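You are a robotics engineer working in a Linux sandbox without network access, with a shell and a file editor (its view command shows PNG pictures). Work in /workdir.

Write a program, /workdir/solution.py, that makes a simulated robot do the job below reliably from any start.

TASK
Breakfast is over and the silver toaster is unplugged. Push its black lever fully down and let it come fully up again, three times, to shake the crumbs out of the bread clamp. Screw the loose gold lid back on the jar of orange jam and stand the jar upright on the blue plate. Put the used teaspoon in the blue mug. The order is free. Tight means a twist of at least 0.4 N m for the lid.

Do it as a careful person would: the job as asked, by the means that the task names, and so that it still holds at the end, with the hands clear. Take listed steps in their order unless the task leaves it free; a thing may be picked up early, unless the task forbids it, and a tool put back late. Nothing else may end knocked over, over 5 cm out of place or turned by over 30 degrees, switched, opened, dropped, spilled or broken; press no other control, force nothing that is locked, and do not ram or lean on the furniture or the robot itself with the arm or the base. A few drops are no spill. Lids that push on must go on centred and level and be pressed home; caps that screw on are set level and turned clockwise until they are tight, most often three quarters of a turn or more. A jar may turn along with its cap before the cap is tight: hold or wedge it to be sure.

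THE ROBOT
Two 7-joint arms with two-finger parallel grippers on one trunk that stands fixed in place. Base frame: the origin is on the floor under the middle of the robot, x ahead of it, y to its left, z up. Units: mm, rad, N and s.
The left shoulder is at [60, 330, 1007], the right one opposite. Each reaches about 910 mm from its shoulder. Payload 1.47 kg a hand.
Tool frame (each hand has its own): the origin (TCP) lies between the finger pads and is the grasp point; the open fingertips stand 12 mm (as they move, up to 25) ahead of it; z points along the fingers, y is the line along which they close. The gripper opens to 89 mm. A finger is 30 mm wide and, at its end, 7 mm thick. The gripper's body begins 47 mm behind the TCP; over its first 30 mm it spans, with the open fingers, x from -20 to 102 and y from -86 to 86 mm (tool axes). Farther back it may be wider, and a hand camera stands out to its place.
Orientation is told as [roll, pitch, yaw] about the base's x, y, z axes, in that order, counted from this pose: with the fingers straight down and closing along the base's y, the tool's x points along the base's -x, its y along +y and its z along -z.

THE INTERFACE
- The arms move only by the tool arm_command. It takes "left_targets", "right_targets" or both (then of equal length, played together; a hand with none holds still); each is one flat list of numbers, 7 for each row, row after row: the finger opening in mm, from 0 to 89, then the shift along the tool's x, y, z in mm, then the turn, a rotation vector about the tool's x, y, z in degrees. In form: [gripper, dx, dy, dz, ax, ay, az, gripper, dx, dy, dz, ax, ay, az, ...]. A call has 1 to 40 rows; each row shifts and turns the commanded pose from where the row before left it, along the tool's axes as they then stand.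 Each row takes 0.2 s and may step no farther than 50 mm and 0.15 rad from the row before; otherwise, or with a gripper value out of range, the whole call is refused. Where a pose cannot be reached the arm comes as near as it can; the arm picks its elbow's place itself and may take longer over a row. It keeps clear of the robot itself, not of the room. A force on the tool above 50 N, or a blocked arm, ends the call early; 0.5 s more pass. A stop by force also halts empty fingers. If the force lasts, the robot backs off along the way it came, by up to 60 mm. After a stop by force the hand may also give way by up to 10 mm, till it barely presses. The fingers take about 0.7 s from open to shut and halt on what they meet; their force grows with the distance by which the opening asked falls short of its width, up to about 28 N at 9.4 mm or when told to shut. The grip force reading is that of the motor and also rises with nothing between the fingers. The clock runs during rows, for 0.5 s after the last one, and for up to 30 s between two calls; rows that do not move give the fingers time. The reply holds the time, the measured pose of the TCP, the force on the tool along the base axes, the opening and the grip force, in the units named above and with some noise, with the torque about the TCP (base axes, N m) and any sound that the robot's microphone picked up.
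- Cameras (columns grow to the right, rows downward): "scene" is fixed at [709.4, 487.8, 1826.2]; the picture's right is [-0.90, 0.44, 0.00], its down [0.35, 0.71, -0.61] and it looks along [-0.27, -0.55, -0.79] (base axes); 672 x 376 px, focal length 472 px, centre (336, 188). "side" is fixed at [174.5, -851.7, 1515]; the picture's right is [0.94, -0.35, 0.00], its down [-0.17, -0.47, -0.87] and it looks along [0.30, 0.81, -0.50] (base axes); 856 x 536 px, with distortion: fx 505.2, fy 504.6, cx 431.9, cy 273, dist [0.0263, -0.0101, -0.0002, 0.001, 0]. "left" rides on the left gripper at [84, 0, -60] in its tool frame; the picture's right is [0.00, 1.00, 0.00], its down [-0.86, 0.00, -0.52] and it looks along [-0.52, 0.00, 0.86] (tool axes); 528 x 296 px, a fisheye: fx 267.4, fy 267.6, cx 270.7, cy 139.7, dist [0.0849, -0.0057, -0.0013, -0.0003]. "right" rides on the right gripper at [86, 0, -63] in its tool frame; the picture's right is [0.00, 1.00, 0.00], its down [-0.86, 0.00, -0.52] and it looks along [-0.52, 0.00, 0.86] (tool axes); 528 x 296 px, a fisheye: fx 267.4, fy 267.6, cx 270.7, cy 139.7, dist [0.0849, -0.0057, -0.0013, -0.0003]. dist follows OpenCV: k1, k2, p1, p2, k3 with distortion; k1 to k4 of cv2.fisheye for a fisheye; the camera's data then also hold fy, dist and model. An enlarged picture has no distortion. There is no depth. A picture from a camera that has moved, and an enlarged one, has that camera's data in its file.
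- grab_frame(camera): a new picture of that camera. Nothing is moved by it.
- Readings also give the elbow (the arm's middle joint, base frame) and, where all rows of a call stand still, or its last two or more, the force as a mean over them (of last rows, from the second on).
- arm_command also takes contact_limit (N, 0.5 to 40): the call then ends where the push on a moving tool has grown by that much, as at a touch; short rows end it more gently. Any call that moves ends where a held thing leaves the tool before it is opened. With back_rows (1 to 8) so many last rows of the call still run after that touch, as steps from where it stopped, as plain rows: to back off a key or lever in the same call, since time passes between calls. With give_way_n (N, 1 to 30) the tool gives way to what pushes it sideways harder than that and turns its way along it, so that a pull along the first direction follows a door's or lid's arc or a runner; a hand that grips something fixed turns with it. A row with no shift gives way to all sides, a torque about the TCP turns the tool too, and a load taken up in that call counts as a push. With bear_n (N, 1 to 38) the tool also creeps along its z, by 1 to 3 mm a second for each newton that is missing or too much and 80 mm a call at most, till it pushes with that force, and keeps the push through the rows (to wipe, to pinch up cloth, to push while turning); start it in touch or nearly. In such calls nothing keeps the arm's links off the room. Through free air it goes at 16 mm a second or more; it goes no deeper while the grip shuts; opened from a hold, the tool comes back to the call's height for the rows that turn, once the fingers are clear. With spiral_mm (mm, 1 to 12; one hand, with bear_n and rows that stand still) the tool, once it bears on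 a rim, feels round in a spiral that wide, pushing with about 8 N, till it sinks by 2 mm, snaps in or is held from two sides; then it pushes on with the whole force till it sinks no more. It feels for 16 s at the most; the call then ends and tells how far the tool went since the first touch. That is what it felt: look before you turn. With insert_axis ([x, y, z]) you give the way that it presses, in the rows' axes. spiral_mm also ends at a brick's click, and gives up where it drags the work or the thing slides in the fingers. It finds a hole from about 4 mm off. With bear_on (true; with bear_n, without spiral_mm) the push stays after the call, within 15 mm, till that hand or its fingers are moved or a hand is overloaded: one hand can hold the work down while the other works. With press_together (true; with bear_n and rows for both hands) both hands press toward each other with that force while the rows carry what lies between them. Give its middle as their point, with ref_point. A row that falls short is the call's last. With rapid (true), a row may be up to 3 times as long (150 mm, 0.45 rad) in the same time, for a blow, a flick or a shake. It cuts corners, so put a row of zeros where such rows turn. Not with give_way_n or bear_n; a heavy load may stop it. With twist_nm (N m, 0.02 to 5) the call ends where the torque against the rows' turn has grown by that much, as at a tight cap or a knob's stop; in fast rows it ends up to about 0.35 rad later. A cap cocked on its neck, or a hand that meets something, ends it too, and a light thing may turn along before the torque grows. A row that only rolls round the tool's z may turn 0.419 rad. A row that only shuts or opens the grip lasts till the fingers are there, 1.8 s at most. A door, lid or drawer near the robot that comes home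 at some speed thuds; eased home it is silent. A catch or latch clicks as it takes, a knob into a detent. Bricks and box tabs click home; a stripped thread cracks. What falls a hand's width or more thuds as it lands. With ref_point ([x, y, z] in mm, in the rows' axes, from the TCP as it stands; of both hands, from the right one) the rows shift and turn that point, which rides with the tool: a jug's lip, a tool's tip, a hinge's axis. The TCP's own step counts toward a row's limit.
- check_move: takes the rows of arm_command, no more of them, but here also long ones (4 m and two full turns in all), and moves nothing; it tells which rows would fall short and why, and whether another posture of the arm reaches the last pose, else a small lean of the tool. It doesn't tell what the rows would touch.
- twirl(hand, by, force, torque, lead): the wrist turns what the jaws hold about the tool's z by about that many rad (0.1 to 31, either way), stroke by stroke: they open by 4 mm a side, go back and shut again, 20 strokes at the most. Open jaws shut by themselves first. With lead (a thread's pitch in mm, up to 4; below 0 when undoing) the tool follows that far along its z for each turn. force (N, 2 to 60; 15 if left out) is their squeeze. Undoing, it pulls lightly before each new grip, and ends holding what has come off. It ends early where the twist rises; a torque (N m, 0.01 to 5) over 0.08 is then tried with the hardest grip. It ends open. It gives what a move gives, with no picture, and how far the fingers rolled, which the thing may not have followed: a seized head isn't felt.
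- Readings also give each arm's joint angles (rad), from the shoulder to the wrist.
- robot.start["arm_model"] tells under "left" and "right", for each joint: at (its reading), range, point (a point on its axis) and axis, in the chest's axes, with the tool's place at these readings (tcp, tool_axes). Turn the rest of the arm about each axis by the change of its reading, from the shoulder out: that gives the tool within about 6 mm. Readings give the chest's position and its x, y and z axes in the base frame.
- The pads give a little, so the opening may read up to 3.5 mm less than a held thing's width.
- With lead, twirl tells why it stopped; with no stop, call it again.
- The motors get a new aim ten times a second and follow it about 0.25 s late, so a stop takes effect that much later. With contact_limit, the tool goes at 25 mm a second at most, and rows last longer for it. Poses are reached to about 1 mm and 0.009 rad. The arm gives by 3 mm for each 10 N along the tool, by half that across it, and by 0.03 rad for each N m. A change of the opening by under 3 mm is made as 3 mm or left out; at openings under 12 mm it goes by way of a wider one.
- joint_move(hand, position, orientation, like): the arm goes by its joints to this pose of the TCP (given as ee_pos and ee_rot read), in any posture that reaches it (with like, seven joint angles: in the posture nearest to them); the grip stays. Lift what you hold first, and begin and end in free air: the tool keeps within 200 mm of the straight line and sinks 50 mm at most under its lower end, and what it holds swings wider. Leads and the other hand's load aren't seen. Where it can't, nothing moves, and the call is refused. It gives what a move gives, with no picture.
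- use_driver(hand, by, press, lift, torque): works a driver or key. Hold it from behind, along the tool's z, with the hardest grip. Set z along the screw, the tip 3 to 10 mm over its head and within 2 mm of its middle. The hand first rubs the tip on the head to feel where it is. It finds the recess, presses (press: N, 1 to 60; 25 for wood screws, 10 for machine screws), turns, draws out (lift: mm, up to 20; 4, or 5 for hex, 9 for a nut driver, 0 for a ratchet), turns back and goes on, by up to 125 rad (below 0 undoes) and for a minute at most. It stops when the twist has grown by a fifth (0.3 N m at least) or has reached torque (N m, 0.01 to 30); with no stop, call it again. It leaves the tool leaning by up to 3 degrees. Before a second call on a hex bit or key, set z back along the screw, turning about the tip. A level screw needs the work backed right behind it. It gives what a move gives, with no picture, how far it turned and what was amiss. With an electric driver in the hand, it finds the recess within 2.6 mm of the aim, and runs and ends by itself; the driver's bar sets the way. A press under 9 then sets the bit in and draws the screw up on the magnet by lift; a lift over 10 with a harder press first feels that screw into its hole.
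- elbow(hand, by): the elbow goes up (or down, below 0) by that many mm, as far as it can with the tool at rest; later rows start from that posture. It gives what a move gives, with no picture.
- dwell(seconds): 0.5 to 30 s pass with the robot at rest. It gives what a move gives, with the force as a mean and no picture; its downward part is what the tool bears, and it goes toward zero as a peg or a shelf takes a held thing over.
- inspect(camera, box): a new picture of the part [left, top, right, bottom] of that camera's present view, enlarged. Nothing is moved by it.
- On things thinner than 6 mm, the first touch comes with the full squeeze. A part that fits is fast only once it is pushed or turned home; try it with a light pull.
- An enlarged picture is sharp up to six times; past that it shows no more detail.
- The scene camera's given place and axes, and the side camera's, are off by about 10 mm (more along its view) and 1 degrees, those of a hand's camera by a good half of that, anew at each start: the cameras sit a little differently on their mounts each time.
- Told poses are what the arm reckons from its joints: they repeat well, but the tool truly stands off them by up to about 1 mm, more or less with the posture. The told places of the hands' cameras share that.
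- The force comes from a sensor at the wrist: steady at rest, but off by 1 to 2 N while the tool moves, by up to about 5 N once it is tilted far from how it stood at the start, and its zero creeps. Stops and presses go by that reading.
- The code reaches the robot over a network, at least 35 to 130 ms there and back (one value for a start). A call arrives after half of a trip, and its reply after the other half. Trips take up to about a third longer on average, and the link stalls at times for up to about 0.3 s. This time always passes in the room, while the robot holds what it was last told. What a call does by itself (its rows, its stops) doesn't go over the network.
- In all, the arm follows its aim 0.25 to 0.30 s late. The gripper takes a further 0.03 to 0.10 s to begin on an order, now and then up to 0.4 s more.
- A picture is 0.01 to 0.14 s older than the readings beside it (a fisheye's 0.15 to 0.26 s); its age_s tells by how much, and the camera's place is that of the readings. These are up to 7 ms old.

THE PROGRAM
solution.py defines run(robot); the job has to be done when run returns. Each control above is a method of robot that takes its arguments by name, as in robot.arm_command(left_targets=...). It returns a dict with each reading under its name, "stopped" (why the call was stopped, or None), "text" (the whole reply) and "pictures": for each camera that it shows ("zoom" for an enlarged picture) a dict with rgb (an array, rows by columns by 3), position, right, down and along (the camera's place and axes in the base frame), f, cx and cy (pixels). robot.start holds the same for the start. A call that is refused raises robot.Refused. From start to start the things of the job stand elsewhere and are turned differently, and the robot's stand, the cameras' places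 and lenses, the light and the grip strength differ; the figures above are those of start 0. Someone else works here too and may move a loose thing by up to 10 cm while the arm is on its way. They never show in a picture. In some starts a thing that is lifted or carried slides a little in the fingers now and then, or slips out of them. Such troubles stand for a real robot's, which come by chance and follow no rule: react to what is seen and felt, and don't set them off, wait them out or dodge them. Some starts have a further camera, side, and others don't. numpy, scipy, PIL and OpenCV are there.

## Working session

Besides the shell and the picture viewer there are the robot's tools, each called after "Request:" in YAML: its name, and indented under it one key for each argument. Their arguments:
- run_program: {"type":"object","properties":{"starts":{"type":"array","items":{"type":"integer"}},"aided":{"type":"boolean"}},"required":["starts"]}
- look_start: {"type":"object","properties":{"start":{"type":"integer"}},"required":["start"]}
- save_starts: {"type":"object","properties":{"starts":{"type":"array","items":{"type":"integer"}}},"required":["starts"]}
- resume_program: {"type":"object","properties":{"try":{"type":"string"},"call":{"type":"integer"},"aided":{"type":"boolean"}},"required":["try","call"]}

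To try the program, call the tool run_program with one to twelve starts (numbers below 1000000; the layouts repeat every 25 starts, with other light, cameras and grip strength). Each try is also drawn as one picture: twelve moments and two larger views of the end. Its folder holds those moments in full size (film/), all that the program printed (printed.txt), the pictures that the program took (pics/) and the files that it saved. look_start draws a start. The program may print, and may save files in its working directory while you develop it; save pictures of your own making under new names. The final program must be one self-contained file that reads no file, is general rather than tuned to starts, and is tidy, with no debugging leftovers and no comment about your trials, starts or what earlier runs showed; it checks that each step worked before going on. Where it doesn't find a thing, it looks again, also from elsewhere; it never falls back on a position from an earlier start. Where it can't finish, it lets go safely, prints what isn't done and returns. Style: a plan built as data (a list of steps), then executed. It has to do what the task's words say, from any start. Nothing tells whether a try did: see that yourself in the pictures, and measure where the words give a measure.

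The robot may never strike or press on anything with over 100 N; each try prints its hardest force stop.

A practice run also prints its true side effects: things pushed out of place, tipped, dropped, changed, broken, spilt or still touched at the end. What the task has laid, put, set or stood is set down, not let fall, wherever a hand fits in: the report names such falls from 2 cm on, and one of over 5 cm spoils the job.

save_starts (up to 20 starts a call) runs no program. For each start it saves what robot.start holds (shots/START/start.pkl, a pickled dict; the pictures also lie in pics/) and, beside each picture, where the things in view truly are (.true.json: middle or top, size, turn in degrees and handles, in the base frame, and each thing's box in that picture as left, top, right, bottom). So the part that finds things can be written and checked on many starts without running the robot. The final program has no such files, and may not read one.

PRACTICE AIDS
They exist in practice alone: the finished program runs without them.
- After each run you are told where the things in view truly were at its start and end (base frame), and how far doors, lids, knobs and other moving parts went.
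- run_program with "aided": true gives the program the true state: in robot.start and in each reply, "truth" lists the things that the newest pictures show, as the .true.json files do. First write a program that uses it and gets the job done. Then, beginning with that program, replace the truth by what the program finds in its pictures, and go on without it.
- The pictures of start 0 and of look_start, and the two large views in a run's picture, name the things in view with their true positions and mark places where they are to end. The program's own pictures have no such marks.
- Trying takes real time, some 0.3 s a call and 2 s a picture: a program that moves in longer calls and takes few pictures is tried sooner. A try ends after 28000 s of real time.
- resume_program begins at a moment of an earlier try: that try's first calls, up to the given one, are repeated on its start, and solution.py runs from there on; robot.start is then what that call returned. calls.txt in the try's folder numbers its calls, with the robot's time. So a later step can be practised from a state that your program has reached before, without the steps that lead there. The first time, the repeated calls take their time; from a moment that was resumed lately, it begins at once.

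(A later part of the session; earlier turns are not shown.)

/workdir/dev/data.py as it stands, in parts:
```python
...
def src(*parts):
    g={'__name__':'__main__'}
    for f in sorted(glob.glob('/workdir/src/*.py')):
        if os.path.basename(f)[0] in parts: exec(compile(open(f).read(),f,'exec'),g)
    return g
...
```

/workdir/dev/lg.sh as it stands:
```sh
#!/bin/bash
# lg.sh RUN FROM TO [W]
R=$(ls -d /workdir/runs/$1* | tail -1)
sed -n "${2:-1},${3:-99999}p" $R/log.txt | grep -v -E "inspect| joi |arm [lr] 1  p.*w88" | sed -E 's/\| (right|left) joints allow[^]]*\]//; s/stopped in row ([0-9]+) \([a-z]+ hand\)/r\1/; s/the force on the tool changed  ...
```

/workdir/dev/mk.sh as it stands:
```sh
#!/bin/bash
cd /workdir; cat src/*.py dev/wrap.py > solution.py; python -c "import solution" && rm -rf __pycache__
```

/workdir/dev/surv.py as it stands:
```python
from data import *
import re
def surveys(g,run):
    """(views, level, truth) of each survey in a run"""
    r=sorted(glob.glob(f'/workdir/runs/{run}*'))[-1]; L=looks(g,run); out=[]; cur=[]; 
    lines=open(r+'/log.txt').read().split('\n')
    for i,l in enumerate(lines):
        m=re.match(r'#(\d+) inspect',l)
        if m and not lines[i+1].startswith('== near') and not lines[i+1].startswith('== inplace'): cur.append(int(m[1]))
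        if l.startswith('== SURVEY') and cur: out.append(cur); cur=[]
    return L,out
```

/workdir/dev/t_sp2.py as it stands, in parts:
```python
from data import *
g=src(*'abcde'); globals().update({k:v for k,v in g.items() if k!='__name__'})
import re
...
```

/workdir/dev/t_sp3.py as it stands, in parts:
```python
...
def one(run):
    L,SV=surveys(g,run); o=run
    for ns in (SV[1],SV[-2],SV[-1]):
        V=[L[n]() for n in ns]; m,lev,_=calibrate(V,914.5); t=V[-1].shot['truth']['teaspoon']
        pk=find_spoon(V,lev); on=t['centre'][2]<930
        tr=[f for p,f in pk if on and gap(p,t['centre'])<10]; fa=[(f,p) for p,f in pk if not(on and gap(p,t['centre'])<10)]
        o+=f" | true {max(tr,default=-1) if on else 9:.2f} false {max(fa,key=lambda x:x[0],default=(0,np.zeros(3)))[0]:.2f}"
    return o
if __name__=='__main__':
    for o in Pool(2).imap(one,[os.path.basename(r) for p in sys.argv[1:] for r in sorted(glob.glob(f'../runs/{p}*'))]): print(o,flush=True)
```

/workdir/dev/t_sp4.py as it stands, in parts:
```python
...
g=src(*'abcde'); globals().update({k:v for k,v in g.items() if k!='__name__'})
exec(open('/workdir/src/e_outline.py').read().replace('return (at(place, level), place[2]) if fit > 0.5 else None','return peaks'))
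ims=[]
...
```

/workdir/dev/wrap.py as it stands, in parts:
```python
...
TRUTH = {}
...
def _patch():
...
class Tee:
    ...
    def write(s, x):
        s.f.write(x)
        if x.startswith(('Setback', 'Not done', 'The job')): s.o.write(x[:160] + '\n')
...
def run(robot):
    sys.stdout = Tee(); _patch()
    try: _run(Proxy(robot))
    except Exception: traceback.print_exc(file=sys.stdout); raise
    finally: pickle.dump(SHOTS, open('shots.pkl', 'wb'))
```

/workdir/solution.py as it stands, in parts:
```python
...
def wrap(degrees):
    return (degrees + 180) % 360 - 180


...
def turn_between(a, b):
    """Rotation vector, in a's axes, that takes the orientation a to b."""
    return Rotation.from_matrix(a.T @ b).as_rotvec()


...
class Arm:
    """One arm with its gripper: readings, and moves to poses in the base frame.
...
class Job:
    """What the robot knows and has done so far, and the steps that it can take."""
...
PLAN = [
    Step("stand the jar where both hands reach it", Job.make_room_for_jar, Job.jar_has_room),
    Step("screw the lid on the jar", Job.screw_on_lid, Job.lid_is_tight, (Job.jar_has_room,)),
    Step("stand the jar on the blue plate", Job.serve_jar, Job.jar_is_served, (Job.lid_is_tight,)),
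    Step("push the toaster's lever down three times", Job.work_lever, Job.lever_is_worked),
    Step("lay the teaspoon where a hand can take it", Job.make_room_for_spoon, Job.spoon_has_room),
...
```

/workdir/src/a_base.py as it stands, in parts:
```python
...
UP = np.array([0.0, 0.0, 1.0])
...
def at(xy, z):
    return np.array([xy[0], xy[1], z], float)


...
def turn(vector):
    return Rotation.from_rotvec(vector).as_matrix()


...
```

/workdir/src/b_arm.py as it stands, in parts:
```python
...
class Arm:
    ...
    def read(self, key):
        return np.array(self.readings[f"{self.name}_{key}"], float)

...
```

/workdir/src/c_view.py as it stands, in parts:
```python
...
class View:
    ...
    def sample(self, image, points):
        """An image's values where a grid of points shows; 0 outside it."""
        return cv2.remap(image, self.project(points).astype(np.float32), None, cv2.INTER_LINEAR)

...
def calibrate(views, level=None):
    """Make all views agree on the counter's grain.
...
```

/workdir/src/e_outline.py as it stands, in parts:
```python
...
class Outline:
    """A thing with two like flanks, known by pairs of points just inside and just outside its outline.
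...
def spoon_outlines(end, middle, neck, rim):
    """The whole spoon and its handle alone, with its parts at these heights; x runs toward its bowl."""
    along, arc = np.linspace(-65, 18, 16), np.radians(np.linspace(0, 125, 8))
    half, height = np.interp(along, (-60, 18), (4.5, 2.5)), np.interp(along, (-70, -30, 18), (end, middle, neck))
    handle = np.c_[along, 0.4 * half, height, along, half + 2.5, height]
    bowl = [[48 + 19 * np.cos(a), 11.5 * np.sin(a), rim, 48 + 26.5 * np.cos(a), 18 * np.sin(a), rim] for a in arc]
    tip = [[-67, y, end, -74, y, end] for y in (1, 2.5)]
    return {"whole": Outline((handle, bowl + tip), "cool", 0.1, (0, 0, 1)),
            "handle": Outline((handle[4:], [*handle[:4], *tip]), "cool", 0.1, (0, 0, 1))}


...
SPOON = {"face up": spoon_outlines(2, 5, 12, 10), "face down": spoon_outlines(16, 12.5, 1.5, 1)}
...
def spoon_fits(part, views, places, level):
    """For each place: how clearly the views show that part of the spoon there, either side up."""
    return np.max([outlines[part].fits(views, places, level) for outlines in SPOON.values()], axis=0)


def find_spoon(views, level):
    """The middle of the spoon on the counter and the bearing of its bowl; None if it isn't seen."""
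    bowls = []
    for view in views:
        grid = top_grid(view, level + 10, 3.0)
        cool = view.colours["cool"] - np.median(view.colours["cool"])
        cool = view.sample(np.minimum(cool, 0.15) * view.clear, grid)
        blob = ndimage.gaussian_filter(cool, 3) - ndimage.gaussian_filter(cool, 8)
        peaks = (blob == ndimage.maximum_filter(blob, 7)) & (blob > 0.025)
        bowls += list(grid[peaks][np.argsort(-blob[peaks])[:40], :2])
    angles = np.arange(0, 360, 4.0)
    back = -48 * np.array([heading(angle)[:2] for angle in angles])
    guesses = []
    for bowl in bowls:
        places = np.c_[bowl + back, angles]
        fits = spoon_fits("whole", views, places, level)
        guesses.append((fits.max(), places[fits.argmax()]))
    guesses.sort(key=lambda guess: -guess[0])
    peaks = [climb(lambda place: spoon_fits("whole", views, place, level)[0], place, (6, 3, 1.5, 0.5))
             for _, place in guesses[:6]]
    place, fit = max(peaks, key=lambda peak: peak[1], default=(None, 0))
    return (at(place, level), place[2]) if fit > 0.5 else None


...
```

View /workdir/dev/m.png

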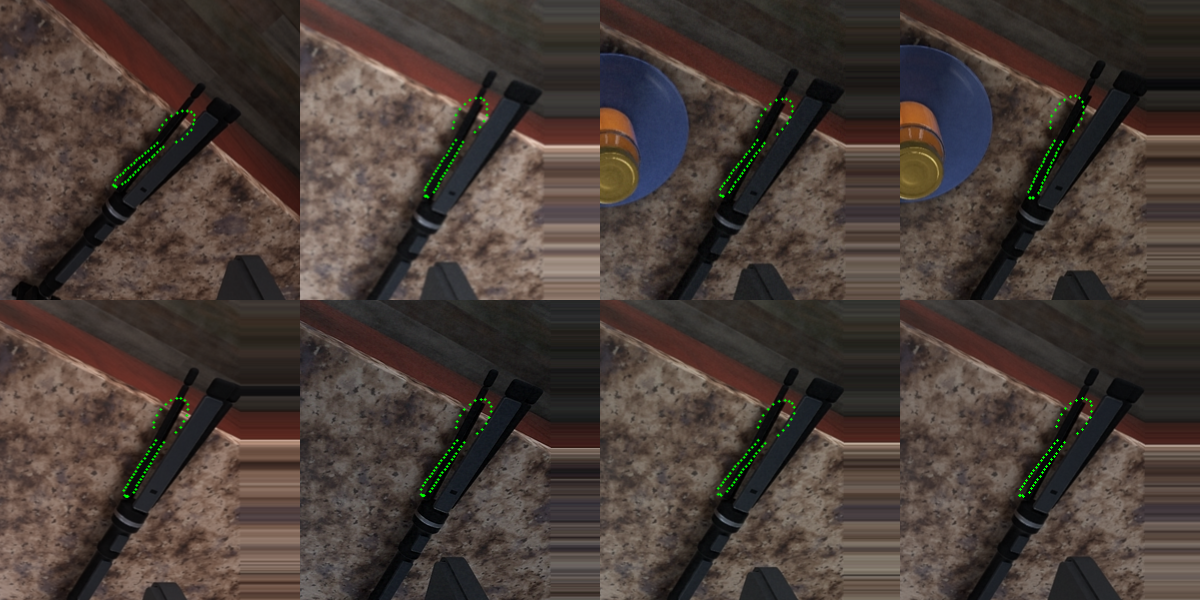

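```bash
cd /workdir/dev; cat > t_sp5.py <<'EOF'
from surv import *
g=src(*'abcde'); globals().update({k:v for k,v in g.items() if k!='__name__'})
from multiprocessing import Pool
exec(open('/workdir/src/e_outline.py').read().replace('return (at(place, level), place[2]) if fit > 0.5 else None','return peaks'))
def lum(V,p,lev):
    O=SPOON['face up']['whole']; pts=O.probes@turn(np.radians(p[2])*UP).T+at(p,lev); ins=pts[:len(pts)//2][None]; o=[]
    for v in V:
        if spoon_fits('whole',[v],p,lev)[0]>0.2: o.append(round(float(v.sample(v.colours['light'],ins).mean()-np.median(v.colours['light'])),1))
    return o
def one(run):
    L,SV=surveys(g,run); o=run
    for ns in (SV[1],SV[-1]):
        V=[L[n]() for n in ns]; m,lev,_=calibrate(V,914.5)
        p,f=max(find_spoon(V,lev),key=lambda x:x[1]); o+=f" | {f:.2f} {p[:2].round()} {lum(V,p,lev)}"
    return o
if __name__=='__main__':
    for o in Pool(2).imap(one,[os.path.basename(r) for p in sys.argv[1:] for r in sorted(glob.glob(f'../runs/{p}*'))]): print(o,flush=True)
EOF
timeout 570 python t_sp5.py 026 022 017 016
```

```text
026_start17 | 0.67 [ 513. -391.] [0.4, 0.4] | 0.36 [432. 586.] [-1.3]
026_start23 | 0.79 [ 558. -221.] [0.4, 0.5, 0.4, 0.4, 0.4, 0.4] | 0.41 [431. 586.] [-1.2]
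026_start55 | 0.71 [411. -64.] [0.4, 0.3, 0.4, 0.5, 0.7] | 0.73 [ 415. -181.] [0.3, -0.9, 0.1, 0.1, 0.3]
026_start63 | 0.68 [ 561. -322.] [0.3, 0.4, -0.7, 0.5] | 0.42 [441. 583.] [-1.2]
026_start69 | 0.74 [ 516. -101.] [0.5, -1.1, 0.2, 0.3, 0.5, 0.4, 0.3] | 0.40 [432. 583.] [-1.1]
026_start88 | 0.69 [ 562. -324.] [0.3, 0.5, -0.7, 0.5] | 0.43 [430. 584.] [-1.1]
026_start97 | 0.78 [ 514. -154.] [0.4, 0.5, 0.4, 0.4, 0.4, 0.4] | 0.43 [430. 583.] [-1.1]
026_start99 | 0.78 [ 418. -138.] [0.3, -0.8, 0.3, 0.3, 0.2, 0.4] | 0.25 [486. 616.] [-0.9]
022_start63 | 0.73 [ 561. -323.] [0.3, 0.5, 0.5, 0.5, -0.5] | 0.37 [429. 583.] [-1.2]
022_start67 | 0.62 [ 510. -390.] [0.4, 0.3] | 0.41 [432. 585.] [-1.1]
022_start68 | 0.76 [ 438. -170.] [0.3, 0.5, 0.4, 0.4, 0.4, 0.3] | 0.29 [370. 618.] [-1.0]
022_start72 | 0.73 [ 515. -156.] [0.5, 0.5, 0.4, 0.4, 0.4, 0.4] | 0.36 [436. 581.] [-1.2]
022_start74 | 0.78 [ 417. -137.] [0.3, -0.5, 0.3, 0.2, 0.4] | 0.27 [363. 579.] [-1.1]
022_start77 | 0.77 [ 463. -286.] [0.2, 0.4, 0.4, 0.4] | 0.27 [482. 560.] [-1.2]
017_start14 | 0.81 [ 508. -204.] [0.3, 0.4, 0.3, 0.3, 0.3, 0.3] | 0.28 [431. 627.] [-0.8]
017_start15 | 0.80 [ 461. -201.] [0.4, 0.5, 0.5, 0.4, 0.4, 0.4, 0.3] | 0.41 [433. 584.] [-1.0]
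017_start17 | 0.67 [ 513. -391.] [0.4, 0.4] | 0.40 [382. 574.] [-1.1]
017_start18 | 0.74 [ 436. -169.] [0.3, 0.6, 0.4, -0.1, -0.6, 0.4] | 0.75 [ 436. -169.] [0.3, 0.5, 0.4, -0.2, -0.5, 0.3]
017_start19 | 0.76 [ 517. -102.] [0.4, -1.1, 0.2, 0.4, 0.4, 0.4, 0.4] | 0.36 [432. 583.] [-1.2]
017_start20 | 0.77 [410. -21.] [0.5, 0.2, 0.3, 0.5, 0.4, 0.2] | 0.39 [433. 579.] [-0.9]
017_start21 | 0.74 [ 620. -114.] [0.4, -0.5, 0.5, 0.4, 0.5, 0.4, 0.6, 0.5] | 0.27 [481. 612.] [-1.2]
017_start22 | 0.76 [ 515. -155.] [0.5, 0.5, 0.4, 0.4, 0.4, 0.4] | 0.39 [434. 585.] [-1.2]
017_start23 | 0.79 [ 558. -221.] [0.4, 0.5, 0.4, 0.3, 0.4, 0.4] | 0.46 [431. 585.] [-1.0]
017_start24 | 0.76 [ 417. -137.] [0.3, -0.6, 0.3, 0.2, 0.4] | 0.28 [366. 582.] [-1.1]
016_start10 | 0.63 [ 701. -189.] [0.4, 0.3, 0.5, 0.5, 0.3, 0.3] | 0.28 [546. 583.] [-0.8, -0.9]
016_start11 | 0.77 [ 613. -158.] [0.4, 0.5, 0.4, 0.3, 0.3, 0.4, 0.4] | 0.29 [350. 626.] [-1.1]
016_start12 | 0.79 [ 454. -191.] [0.3, 0.6, 0.5, 0.3, 0.4, 0.1] | 0.27 [482. 737.] [-0.7]
016_start13 | 0.70 [ 564. -322.] [0.4, 0.5, -0.4, 0.5] | 0.36 [429. 581.] [-1.1]
016_start14 | 0.81 [ 508. -204.] [0.3, 0.4, 0.3, 0.3, 0.3, 0.3] | 0.82 [ 508. -204.] [0.3, 0.4, 0.3, 0.2, 0.3, 0.2]
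016_start15 | 0.80 [ 461. -201.] [0.4, 0.5, 0.4, 0.4, 0.4, 0.4, 0.4] | 0.80 [ 461. -201.] [0.3, 0.5, 0.4, 0.4, 0.4, 0.4, 0.3]
016_start16 | 0.79 [ 436. -206.] [0.5, 0.4, 0.4, 0.3, -0.2, -1.3, -0.5] | 0.24 [340. 482.] [-0.2]
016_start17 | 0.67 [ 513. -392.] [0.4, 0.4] | 0.61 [ 462. -337.] [0.2, -0.9, 0.3]
```

```bash
cd /workdir; python - <<'EOF'
def sub(path, a, b):
    s=open(path).read(); assert s.count(a)==1,(path,a,s.count(a)); open(path,'w').write(s.replace(a,b))
sub('src/e_outline.py','''            "handle": Outline((handle[4:], [*handle[:4], *tip]), "cool", 0.1, (0, 0, 1))}''','''            "handle": Outline((handle[4:], [*handle[:4], *tip]), "cool", 0.1, (0, 0, 1)),
            "sheen": Outline((handle[:8], handle[8:]), "light", 0.3, (0, 0, 1))}''')
EOF
cd dev; sed -i 's/{lum(V,p,lev)}/sheen {spoon_fits("sheen",V,p,lev)[0]:.2f}/; s/o+=f" | {f:.2f}/o+=f""" | {f:.2f}/; s/\[0\]:.2f}"$/[0]:.2f}"""/' t_sp5.py; grep -n 'o+=' t_sp5.py; timeout 570 python t_sp5.py 026 022 017 016
```

```text
14:        p,f=max(find_spoon(V,lev),key=lambda x:x[1]); o+=f""" | {f:.2f} {p[:2].round()} sheen {spoon_fits("sheen",V,p,lev)[0]:.2f}"""
026_start17 | 0.67 [ 513. -391.] sheen 0.67 | 0.36 [432. 586.] sheen 0.00
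026_start23 | 0.79 [ 558. -221.] sheen 0.87 | 0.41 [431. 586.] sheen 0.00
026_start55 | 0.71 [411. -64.] sheen 0.70 | 0.73 [ 415. -181.] sheen 0.54
026_start63 | 0.68 [ 561. -322.] sheen 0.68 | 0.42 [441. 583.] sheen 0.00
026_start69 | 0.74 [ 516. -101.] sheen 0.67 | 0.40 [432. 583.] sheen 0.00
026_start88 | 0.69 [ 562. -324.] sheen 0.73 | 0.43 [430. 584.] sheen 0.00
026_start97 | 0.78 [ 514. -154.] sheen 0.78 | 0.43 [430. 583.] sheen 0.00
026_start99 | 0.78 [ 418. -138.] sheen 0.30 | 0.25 [486. 616.] sheen 0.00
022_start63 | 0.73 [ 561. -323.] sheen 0.73 | 0.37 [429. 583.] sheen 0.00
022_start67 | 0.62 [ 510. -390.] sheen 0.64 | 0.41 [432. 585.] sheen 0.00
022_start68 | 0.76 [ 438. -170.] sheen 0.72 | 0.29 [370. 618.] sheen 0.00
022_start72 | 0.73 [ 515. -156.] sheen 0.73 | 0.36 [436. 581.] sheen 0.00
022_start74 | 0.78 [ 417. -137.] sheen 0.23 | 0.27 [363. 579.] sheen 0.00
022_start77 | 0.77 [ 463. -286.] sheen 0.85 | 0.27 [482. 560.] sheen 0.00
017_start14 | 0.81 [ 508. -204.] sheen 0.67 | 0.28 [431. 627.] sheen 0.00
017_start15 | 0.80 [ 461. -201.] sheen 0.76 | 0.41 [433. 584.] sheen 0.00
017_start17 | 0.67 [ 513. -391.] sheen 0.66 | 0.40 [382. 574.] sheen 0.00
017_start18 | 0.74 [ 436. -169.] sheen 0.73 | 0.75 [ 436. -169.] sheen 0.75
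017_start19 | 0.76 [ 517. -102.] sheen 0.68 | 0.36 [432. 583.] sheen 0.00
017_start20 | 0.77 [410. -21.] sheen 0.49 | 0.39 [433. 579.] sheen 0.00
017_start21 | 0.74 [ 620. -114.] sheen 0.88 | 0.27 [481. 612.] sheen 0.00
017_start22 | 0.76 [ 515. -155.] sheen 0.79 | 0.39 [434. 585.] sheen 0.00
017_start23 | 0.79 [ 558. -221.] sheen 0.87 | 0.46 [431. 585.] sheen 0.00
017_start24 | 0.76 [ 417. -137.] sheen 0.28 | 0.28 [366. 582.] sheen 0.00
016_start10 | 0.63 [ 701. -189.] sheen 0.85 | 0.28 [546. 583.] sheen 0.00
016_start11 | 0.77 [ 613. -158.] sheen 0.84 | 0.29 [350. 626.] sheen 0.00
016_start12 | 0.79 [ 454. -191.] sheen 0.58 | 0.27 [482. 737.] sheen 0.00
016_start13 | 0.70 [ 564. -322.] sheen 0.74 | 0.36 [429. 581.] sheen 0.00
016_start14 | 0.81 [ 508. -204.] sheen 0.68 | 0.82 [ 508. -204.] sheen 0.68
016_start15 | 0.80 [ 461. -201.] sheen 0.79 | 0.80 [ 461. -201.] sheen 0.77
016_start16 | 0.79 [ 436. -206.] sheen 0.79 | 0.24 [340. 482.] sheen 0.00
016_start17 | 0.67 [ 513. -392.] sheen 0.66 | 0.61 [ 462. -337.] sheen 0.62
```

```bash
cd /workdir; python - <<'EOF'
def sub(path, a, b):
    s=open(path).read(); assert s.count(a)==1,(path,a,s.count(a)); open(path,'w').write(s.replace(a,b))
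sub('src/e_outline.py','''    place, fit = max(peaks, key=lambda peak: peak[1], default=(None, 0))
    return (at(place, level), place[2]) if fit > 0.5 else None
''','''    for place, fit in sorted(peaks, key=lambda peak: -peak[1]):
        if fit > (0.48 if spoon_fits("sheen", views, place, level)[0] > 0.1 else 0.6):
            return at(place, level), place[2]
    return None
''')
sub('src/e_outline.py','''"""The whole spoon and its handle alone, with its parts at these heights; x runs toward its bowl."""''','''"""The whole spoon, its handle and the handle's sheen, with its parts at these heights; x runs toward the bowl."""''')
EOF
cat dev/force_spoon.py; sed -n 344,354p runs/026_start55/calls.txt; cat > dev/only_spoon.py <<'EOF'

del PLAN[:4]
EOF
dev/mk.sh; cat dev/only_spoon.py >> solution.py
```

```text
def _run(robot):
    job = Job(robot); g = globals(); orig = spoon_shifting_routes; orig2 = spoon_routes
    combos = list(itertools.product(range(2), (-20, 8, -45), (0, 180), (0, 20, -20, 35, -35), (90, 105, 75, 60), (25, 125)))
    tests = [lambda c: c[1] == 8 and c[4] == 60, lambda c: c[1] == -45 and abs(c[3]) == 35 and c[4] == 75, lambda c: c[1] == 8 and c[4] == 105 and abs(c[3]) == 20, lambda c: c[1] == -45 and c[4] == 60 and abs(c[3]) == 20 and c[2] == 0]
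    for k, t in enumerate(tests):
        g['spoon_shifting_routes'] = lambda K, A, T: (r for r, c in zip(orig(K, A, T), combos) if t(c))
        try:
            job.survey(); print('== STEP shift', k); job.make_room_for_spoon(); print('== STEP OK')
        except Failed as e: print('Setback', k, e)
        job.withdraw()
    c2 = list(itertools.product(range(2), (15, 8, 0), (0, 10, -10), (0, 180), (45, -45, 65, -65)))
    g['spoon_routes'] = lambda K, A: (r for r, c in zip(orig2(K, A), c2) if c[3] == 180)
    try:
        job.survey(); print('== STEP flipped'); job.put_spoon_in_mug(); print('== STEP OK')
    except Failed as e: print('Setback flipped', e)
    job.withdraw(); job.survey()
344 609.4 s arm_command
345 611.1 s arm_command
346 611.9 s arm_command
347 613.0 s arm_command
348 614.0 s arm_command
349 615.0 s arm_command
350 616.9 s joint_move
351 618.1 s arm_command
352 623.2 s joint_move
353 624.0 s arm_command
354 624.1 s inspect
```

Request:
resume_program:
  try: "026_start55"
  call: 351
  aided: true

```text
start 55: the program crashed; ended at 623 s after 1 calls; force stops 0; side effects: none; picture: runs/029_start55/film.png
truly, at the start (base frame, mm): toaster lever middle [881.0, 120.0, 1041.0], slid to -0.0 (shut 0.0, open 76.0); apricot jam jar middle [709.0, 53.0, 966.0], turned 57.0 degrees; side plate top [509.0, 466.0, 921.0], turned -6.0 degrees; teaspoon middle [411.0, -63.0, 922.0], turned 63.0 degrees; mug blue top [733.0, -250.0, 922.0], turned 82.0 degrees; lid middle [500.0, 70.0, 922.0], turned -90.0 degrees
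truly, at the end (base frame, mm): toaster lever middle [881.0, 120.0, 1041.0], slid to -0.0 (shut 0.0, open 76.0); apricot jam jar middle [510.0, 466.0, 973.0], turned 92.0 degrees; side plate top [509.0, 466.0, 921.0], turned -6.0 degrees; teaspoon middle [414.0, -178.0, 923.0], turned 89.0 degrees; mug blue top [733.0, -250.0, 922.0], turned 82.0 degrees; lid middle [510.0, 466.0, 1021.0], turned -13.0 degrees; third tripod leg middle [405.0, 635.0, 958.0], turned to 2.7 degrees (shut 0.0, open 52.0); second tripod leg middle [408.0, 622.0, 928.0], turned to 2.2 degrees (shut 0.0, open 52.0); side plate middle [509.0, 466.0, 925.0], turned -6.0 degrees; first tripod leg middle [404.0, 665.0, 930.0], turned to 7.7 degrees (shut 0.0, open 52.0)
truly, parts that move: toaster lever slides from 0 (shut) to 76 (open) mm: -0 at the start, -0 to 76 on the way, -0 at the end; third tripod leg turns from 0 (shut) to 52 (open) degrees: 2.7 at the start, 2.7 to 2.7 on the way, 2.7 at the end; second tripod leg turns from 0 (shut) to 52 (open) degrees: 2.2 at the start, 2.2 to 2.2 on the way, 2.2 at the end; first tripod leg turns from 0 (shut) to 52 (open) degrees: 7.7 at the start, 7.7 to 7.7 on the way, 7.7 at the end; kettle switch turns from 0 (shut) to 14 (open) degrees: 0 at the start, 0 to 0 on the way, 0 at the end; kettle lid turns from 0 (shut) to 82 (open) degrees: -0 at the start, -0 to -0 on the way, -0 at the end; toaster browning dial turns from 0 (shut) to 250 (open) degrees: 100 at the start, 100 to 100 on the way, 100 at the end; toaster cancel button slides from 0 (shut) to 2 (open) mm: -0 at the start, -0 to -0 on the way, -0 at the end
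Traceback (most recent call last):
  File "solution.py", line 1444, in run
    try: _run(Proxy(robot))
         ~~~~^^^^^^^^^^^^^^
  File "solution.py", line 1366, in run
    job.survey()
    ~~~~~~~~~~^^
  File "solution.py", line 1032, in survey
    views.append(self.look(arm))
                 ~~~~~~~~~^^^^^
  File "solution.py", line 1415, in look2
    v = look(self, arm); v.n = self.robot.n; self.last = v
  File "solution.py", line 1016, in look
    height, width = self.robot.start["pictures"][arm.name]["rgb"].shape[:2]
                    ~~~~~~~~~~~~~~~~~~~~~~~~~~~~^^^^^^^^^^
KeyError: 'right'
```

```bash
cd /workdir; python - <<'EOF'
import pickle,glob,collections
print(collections.Counter((k,v['rgb'].shape) for f in glob.glob('shots/*/start.pkl') for k,v in pickle.load(open(f,'rb'))['pictures'].items() if k in('left','right')))
s=open('dev/wrap.py').read()
s=s.replace("    sys.stdout = Tee(); _patch()\n","    sys.stdout = Tee(); _patch()\n    for h in ('left', 'right'): robot.start.setdefault('pictures', {}).setdefault(h, {'rgb': np.zeros((296, 528, 3))})\n")
open('dev/wrap.py','w').write(s)
EOF
dev/mk.sh; cat dev/only_spoon.py >> solution.py
```

```text
Counter({('right', (296, 528, 3)): 25, ('left', (296, 528, 3)): 25})
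```

Request:
resume_program:
  try: "026_start55"
  call: 351
  aided: true

```text
start 55: the program ran to its end; ended at 807 s after 106 calls; force stops 0; side effects: none; picture: runs/030_start55/film.png
truly, at the start (base frame, mm): toaster lever middle [881.0, 120.0, 1041.0], slid to -0.0 (shut 0.0, open 76.0); apricot jam jar middle [709.0, 53.0, 966.0], turned 57.0 degrees; side plate top [509.0, 466.0, 921.0], turned -6.0 degrees; teaspoon middle [411.0, -63.0, 922.0], turned 63.0 degrees; mug blue top [733.0, -250.0, 922.0], turned 82.0 degrees; lid middle [500.0, 70.0, 922.0], turned -90.0 degrees
truly, at the end (base frame, mm): toaster lever middle [881.0, 120.0, 1041.0], slid to -0.0 (shut 0.0, open 76.0); apricot jam jar middle [510.0, 466.0, 973.0], turned 92.0 degrees; side plate top [509.0, 466.0, 921.0], turned -6.0 degrees; teaspoon middle [752.0, -266.0, 987.0], turned 142.0 degrees; mug blue top [733.0, -250.0, 922.0], turned 82.0 degrees; lid middle [510.0, 466.0, 1021.0], turned -13.0 degrees; third tripod leg middle [405.0, 635.0, 958.0], turned to 2.7 degrees (shut 0.0, open 52.0); second tripod leg middle [408.0, 622.0, 928.0], turned to 2.2 degrees (shut 0.0, open 52.0); side plate middle [509.0, 466.0, 925.0], turned -6.0 degrees; first tripod leg middle [404.0, 665.0, 930.0], turned to 7.7 degrees (shut 0.0, open 52.0)
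truly, parts that move: toaster lever slides from 0 (shut) to 76 (open) mm: -0 at the start, -0 to -0 on the way, -0 at the end; third tripod leg turns from 0 (shut) to 52 (open) degrees: 2.7 at the start, 2.7 to 2.7 on the way, 2.7 at the end; second tripod leg turns from 0 (shut) to 52 (open) degrees: 2.2 at the start, 2.2 to 2.2 on the way, 2.2 at the end; first tripod leg turns from 0 (shut) to 52 (open) degrees: 7.7 at the start, 7.7 to 7.7 on the way, 7.7 at the end; kettle switch turns from 0 (shut) to 14 (open) degrees: 0 at the start, 0 to 0 on the way, 0 at the end; kettle lid turns from 0 (shut) to 82 (open) degrees: -0 at the start, -0 to -0 on the way, -0 at the end; toaster browning dial turns from 0 (shut) to 250 (open) degrees: 100 at the start, 100 to 100 on the way, 100 at the end; toaster cancel button slides from 0 (shut) to 2 (open) mm: -0 at the start, -0 to -0 on the way, -0 at the end
The job is done.
```

```bash
cd /workdir; dev/lg.sh 030_start55 1 9999 150 | awk '/STEP put/{p=1} p{print} /STEP OK/{if(p)exit}'; cd dev; grep -n "inspect" ../runs/030_start55/log.txt | sed -n 11,17p
```

```text
== STEP put the teaspoon in the blue mug
#42 707s arm r 1  p[299.8,-430.0,1279.9] F[-0.1,-1.2,-0.3] T[0.21,-0.02,0.01] w33.9  
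#44 712s arm r 5  p[413.4,-235.7,1050.9] F[-0.2,-1.3,-0.4] T[0.24,-0.04,0.0] w33.9  
#45 713s arm r 1  p[413.4,-235.7,1051.0] F[-0.2,-1.4,-0.2] T[0.24,-0.03,0.0] w33.9  
== near spoon [415.3,-177.9,914.3] err [1.3,0.1]
#47 716s arm r 14 {'contact_limit': 4} p[414.1,-218.4,997.3] F[-0.5,-1.0,-0.4] T[0.19,-0.08,-0.01] w33.9  
#48 717s arm r 1  p[414.2,-218.6,997.6] F[-0.5,-1.1,-0.4] T[0.2,-0.09,-0.01] w33.9  
== near spoon [415.3,-177.9,914.3] err [1.3,0.1]
#50 720s arm r 14 {'contact_limit': 4} p[415.2,-204.3,945.0] F[-0.1,-1.0,-0.3] T[0.19,-0.02,-0.01] w33.9  
#51 721s arm r 1  p[414.7,-204.4,947.7] F[-0.1,-1.4,-0.5] T[0.24,0.0,-0.01] w33.9  
#52 722s arm r 1  p[414.7,-204.4,947.7] F[-0.2,-1.4,-0.6] T[0.24,-0.01,0.0] w22.1  
#53 724s arm r 7 {'contact_limit': 3} p[415.0,-204.5,943.1] F[-0.7,-1.2,0.1] T[0.2,-0.09,-0.02] w22.1 STOP r5: touch
#54 725s arm r 1  p[415.1,-204.5,944.2] F[-0.5,-1.1,-0.5] T[0.19,-0.06,-0.02] w22.1  
#55 726s arm r 1  p[415.1,-204.4,944.1] F[-0.5,-1.2,-0.6] T[0.2,-0.07,-0.02] w8.0  
#56 727s arm r 2  p[414.3,-204.4,964.2] F[-0.4,-1.1,-0.9] T[0.2,-0.05,-0.01] w8.0  
#57 729s arm r 7  p[414.0,-207.3,1084.6] F[-0.4,-1.1,-0.9] T[0.2,-0.06,-0.03] w8.0  
#58 731s arm r 9  p[573.9,-216.6,1083.7] F[-0.3,-0.8,-0.8] T[0.14,-0.03,0.0] w8.0  
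#59 733s arm r 4  p[574.0,-216.2,1084.2] F[-0.3,-1.0,-1.1] T[0.19,-0.02,-0.03] w8.0  
#60 734s arm r 4  p[573.9,-216.1,1084.4] F[-0.3,-1.0,-0.7] T[0.16,-0.02,-0.03] w8.0  
#61 735s arm r 4  p[574.4,-216.1,1084.7] F[-0.1,-0.8,-0.7] T[0.13,0.0,-0.02] w8.0  
#62 739s arm r 13  p[651.6,-187.0,1128.6] F[-0.4,-1.6,-0.7] T[0.15,-0.09,0.2] w7.7  
#63 739s arm r 1  p[651.6,-187.1,1129.1] F[-0.7,-1.9,-0.9] T[0.18,-0.14,0.26] w7.7  
== near mug [734.8,-253.0,914.3] err [1.8,-3.0]
#65 742s arm r 9  p[751.8,-266.7,1128.9] F[-0.6,-1.9,-0.9] T[0.15,-0.13,0.24] w7.7  
#66 750s arm r 39 {'contact_limit': 2.5} p[734.5,-253.0,1016.2] F[-0.6,-1.9,0.4] T[0.19,-0.09,0.25] w7.7 STOP r39: touch
#67 751s arm r 1  p[734.5,-253.1,1016.2] F[-0.7,-1.9,0.3] T[0.21,-0.09,0.26] w7.7  
== inplace mug 0.64
#69 752s arm r 1  p[734.5,-253.1,1016.1] F[-0.7,-1.9,-0.1] T[0.2,-0.09,0.26] w22.4  
== STEP OK
61:#46 inspect right
65:#49 inspect right
81:#64 inspect right
86:#68 inspect right
97:#77 inspect right
100:#80 inspect right
103:#83 inspect right
```

View /workdir/runs/030_start55/film.png

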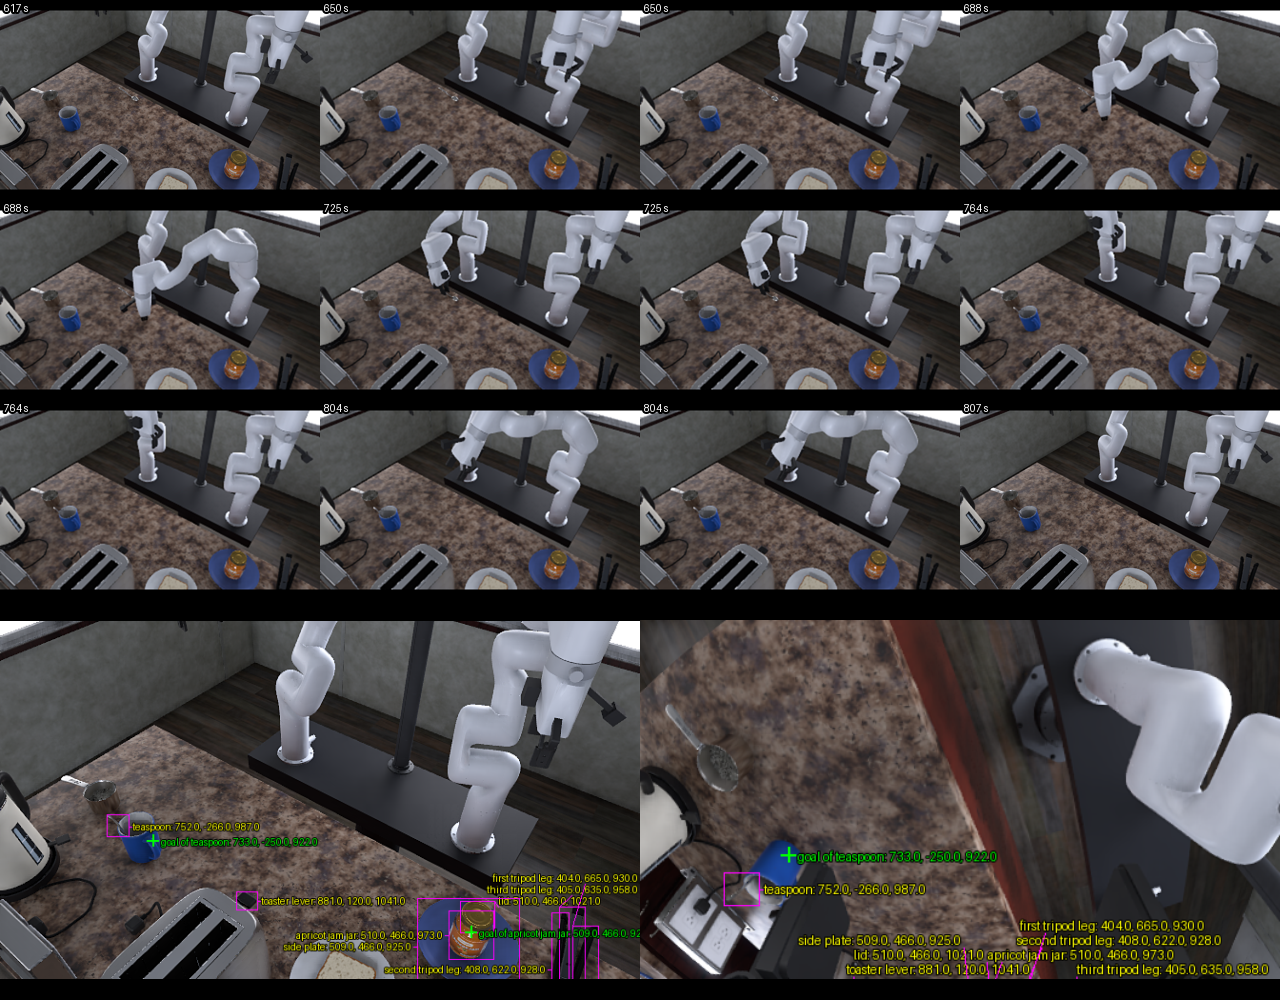

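```bash
cd /workdir; cat > dev/force_drop.py <<'EOF'

del PLAN[:4]
TRIES = 7
_rng = np.random.default_rng()
_drop = dict(left=3, at=None)
_take_up, _play = Arm.take_up, Arm.play
def take_up2(self, name):
    _take_up(self, name); _drop['at'] = _rng.uniform(30, 520) if _drop['left'] else None; _drop['went'] = 0
def play2(self, poses, **options):
    if not (self.load and _drop['at']) or options: return _play(self, poses, **options)
    last = self.aim
    for i, p in enumerate(poses):
        _drop['went'] += np.linalg.norm(p[0] - last[0]) + 40 * np.linalg.norm(turn_between(last[1], p[1])); last = p
        if _drop['went'] > _drop['at']:
            rows = []
            for k, (pos, rot) in enumerate(poses[:i + 2]):
                rows += [self.opening if k < i else 22., *(self.aim[1].T @ (pos - self.aim[0])), *np.degrees(turn_between(self.aim[1], rot))]
                self.aim = pos, rot
            self.readings.update(self.robot.arm_command(**{f"{self.name}_targets": [float(x) for x in rows]}))
            _drop['at'] = None; _drop['left'] -= 1; self.opening = 0.; _play(self, [self.aim] * 3); self.aim = self.pose
            return f"FORCED DROP at {self.pos}"
    return _play(self, poses)
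Arm.take_up, Arm.play = take_up2, play2
_survey = Job.survey
def survey2(self):
    _survey(self); t = TRUTH.get('teaspoon'); print('Setback-no: spoon', t['centre'], t['yaw'], t.get('tilt'), 'found' if 'spoon' in self.kitchen.places else 'NOT FOUND')
Job.survey = survey2
EOF
dev/mk.sh; cat dev/force_drop.py >> solution.py
```

```text
(no output)
```

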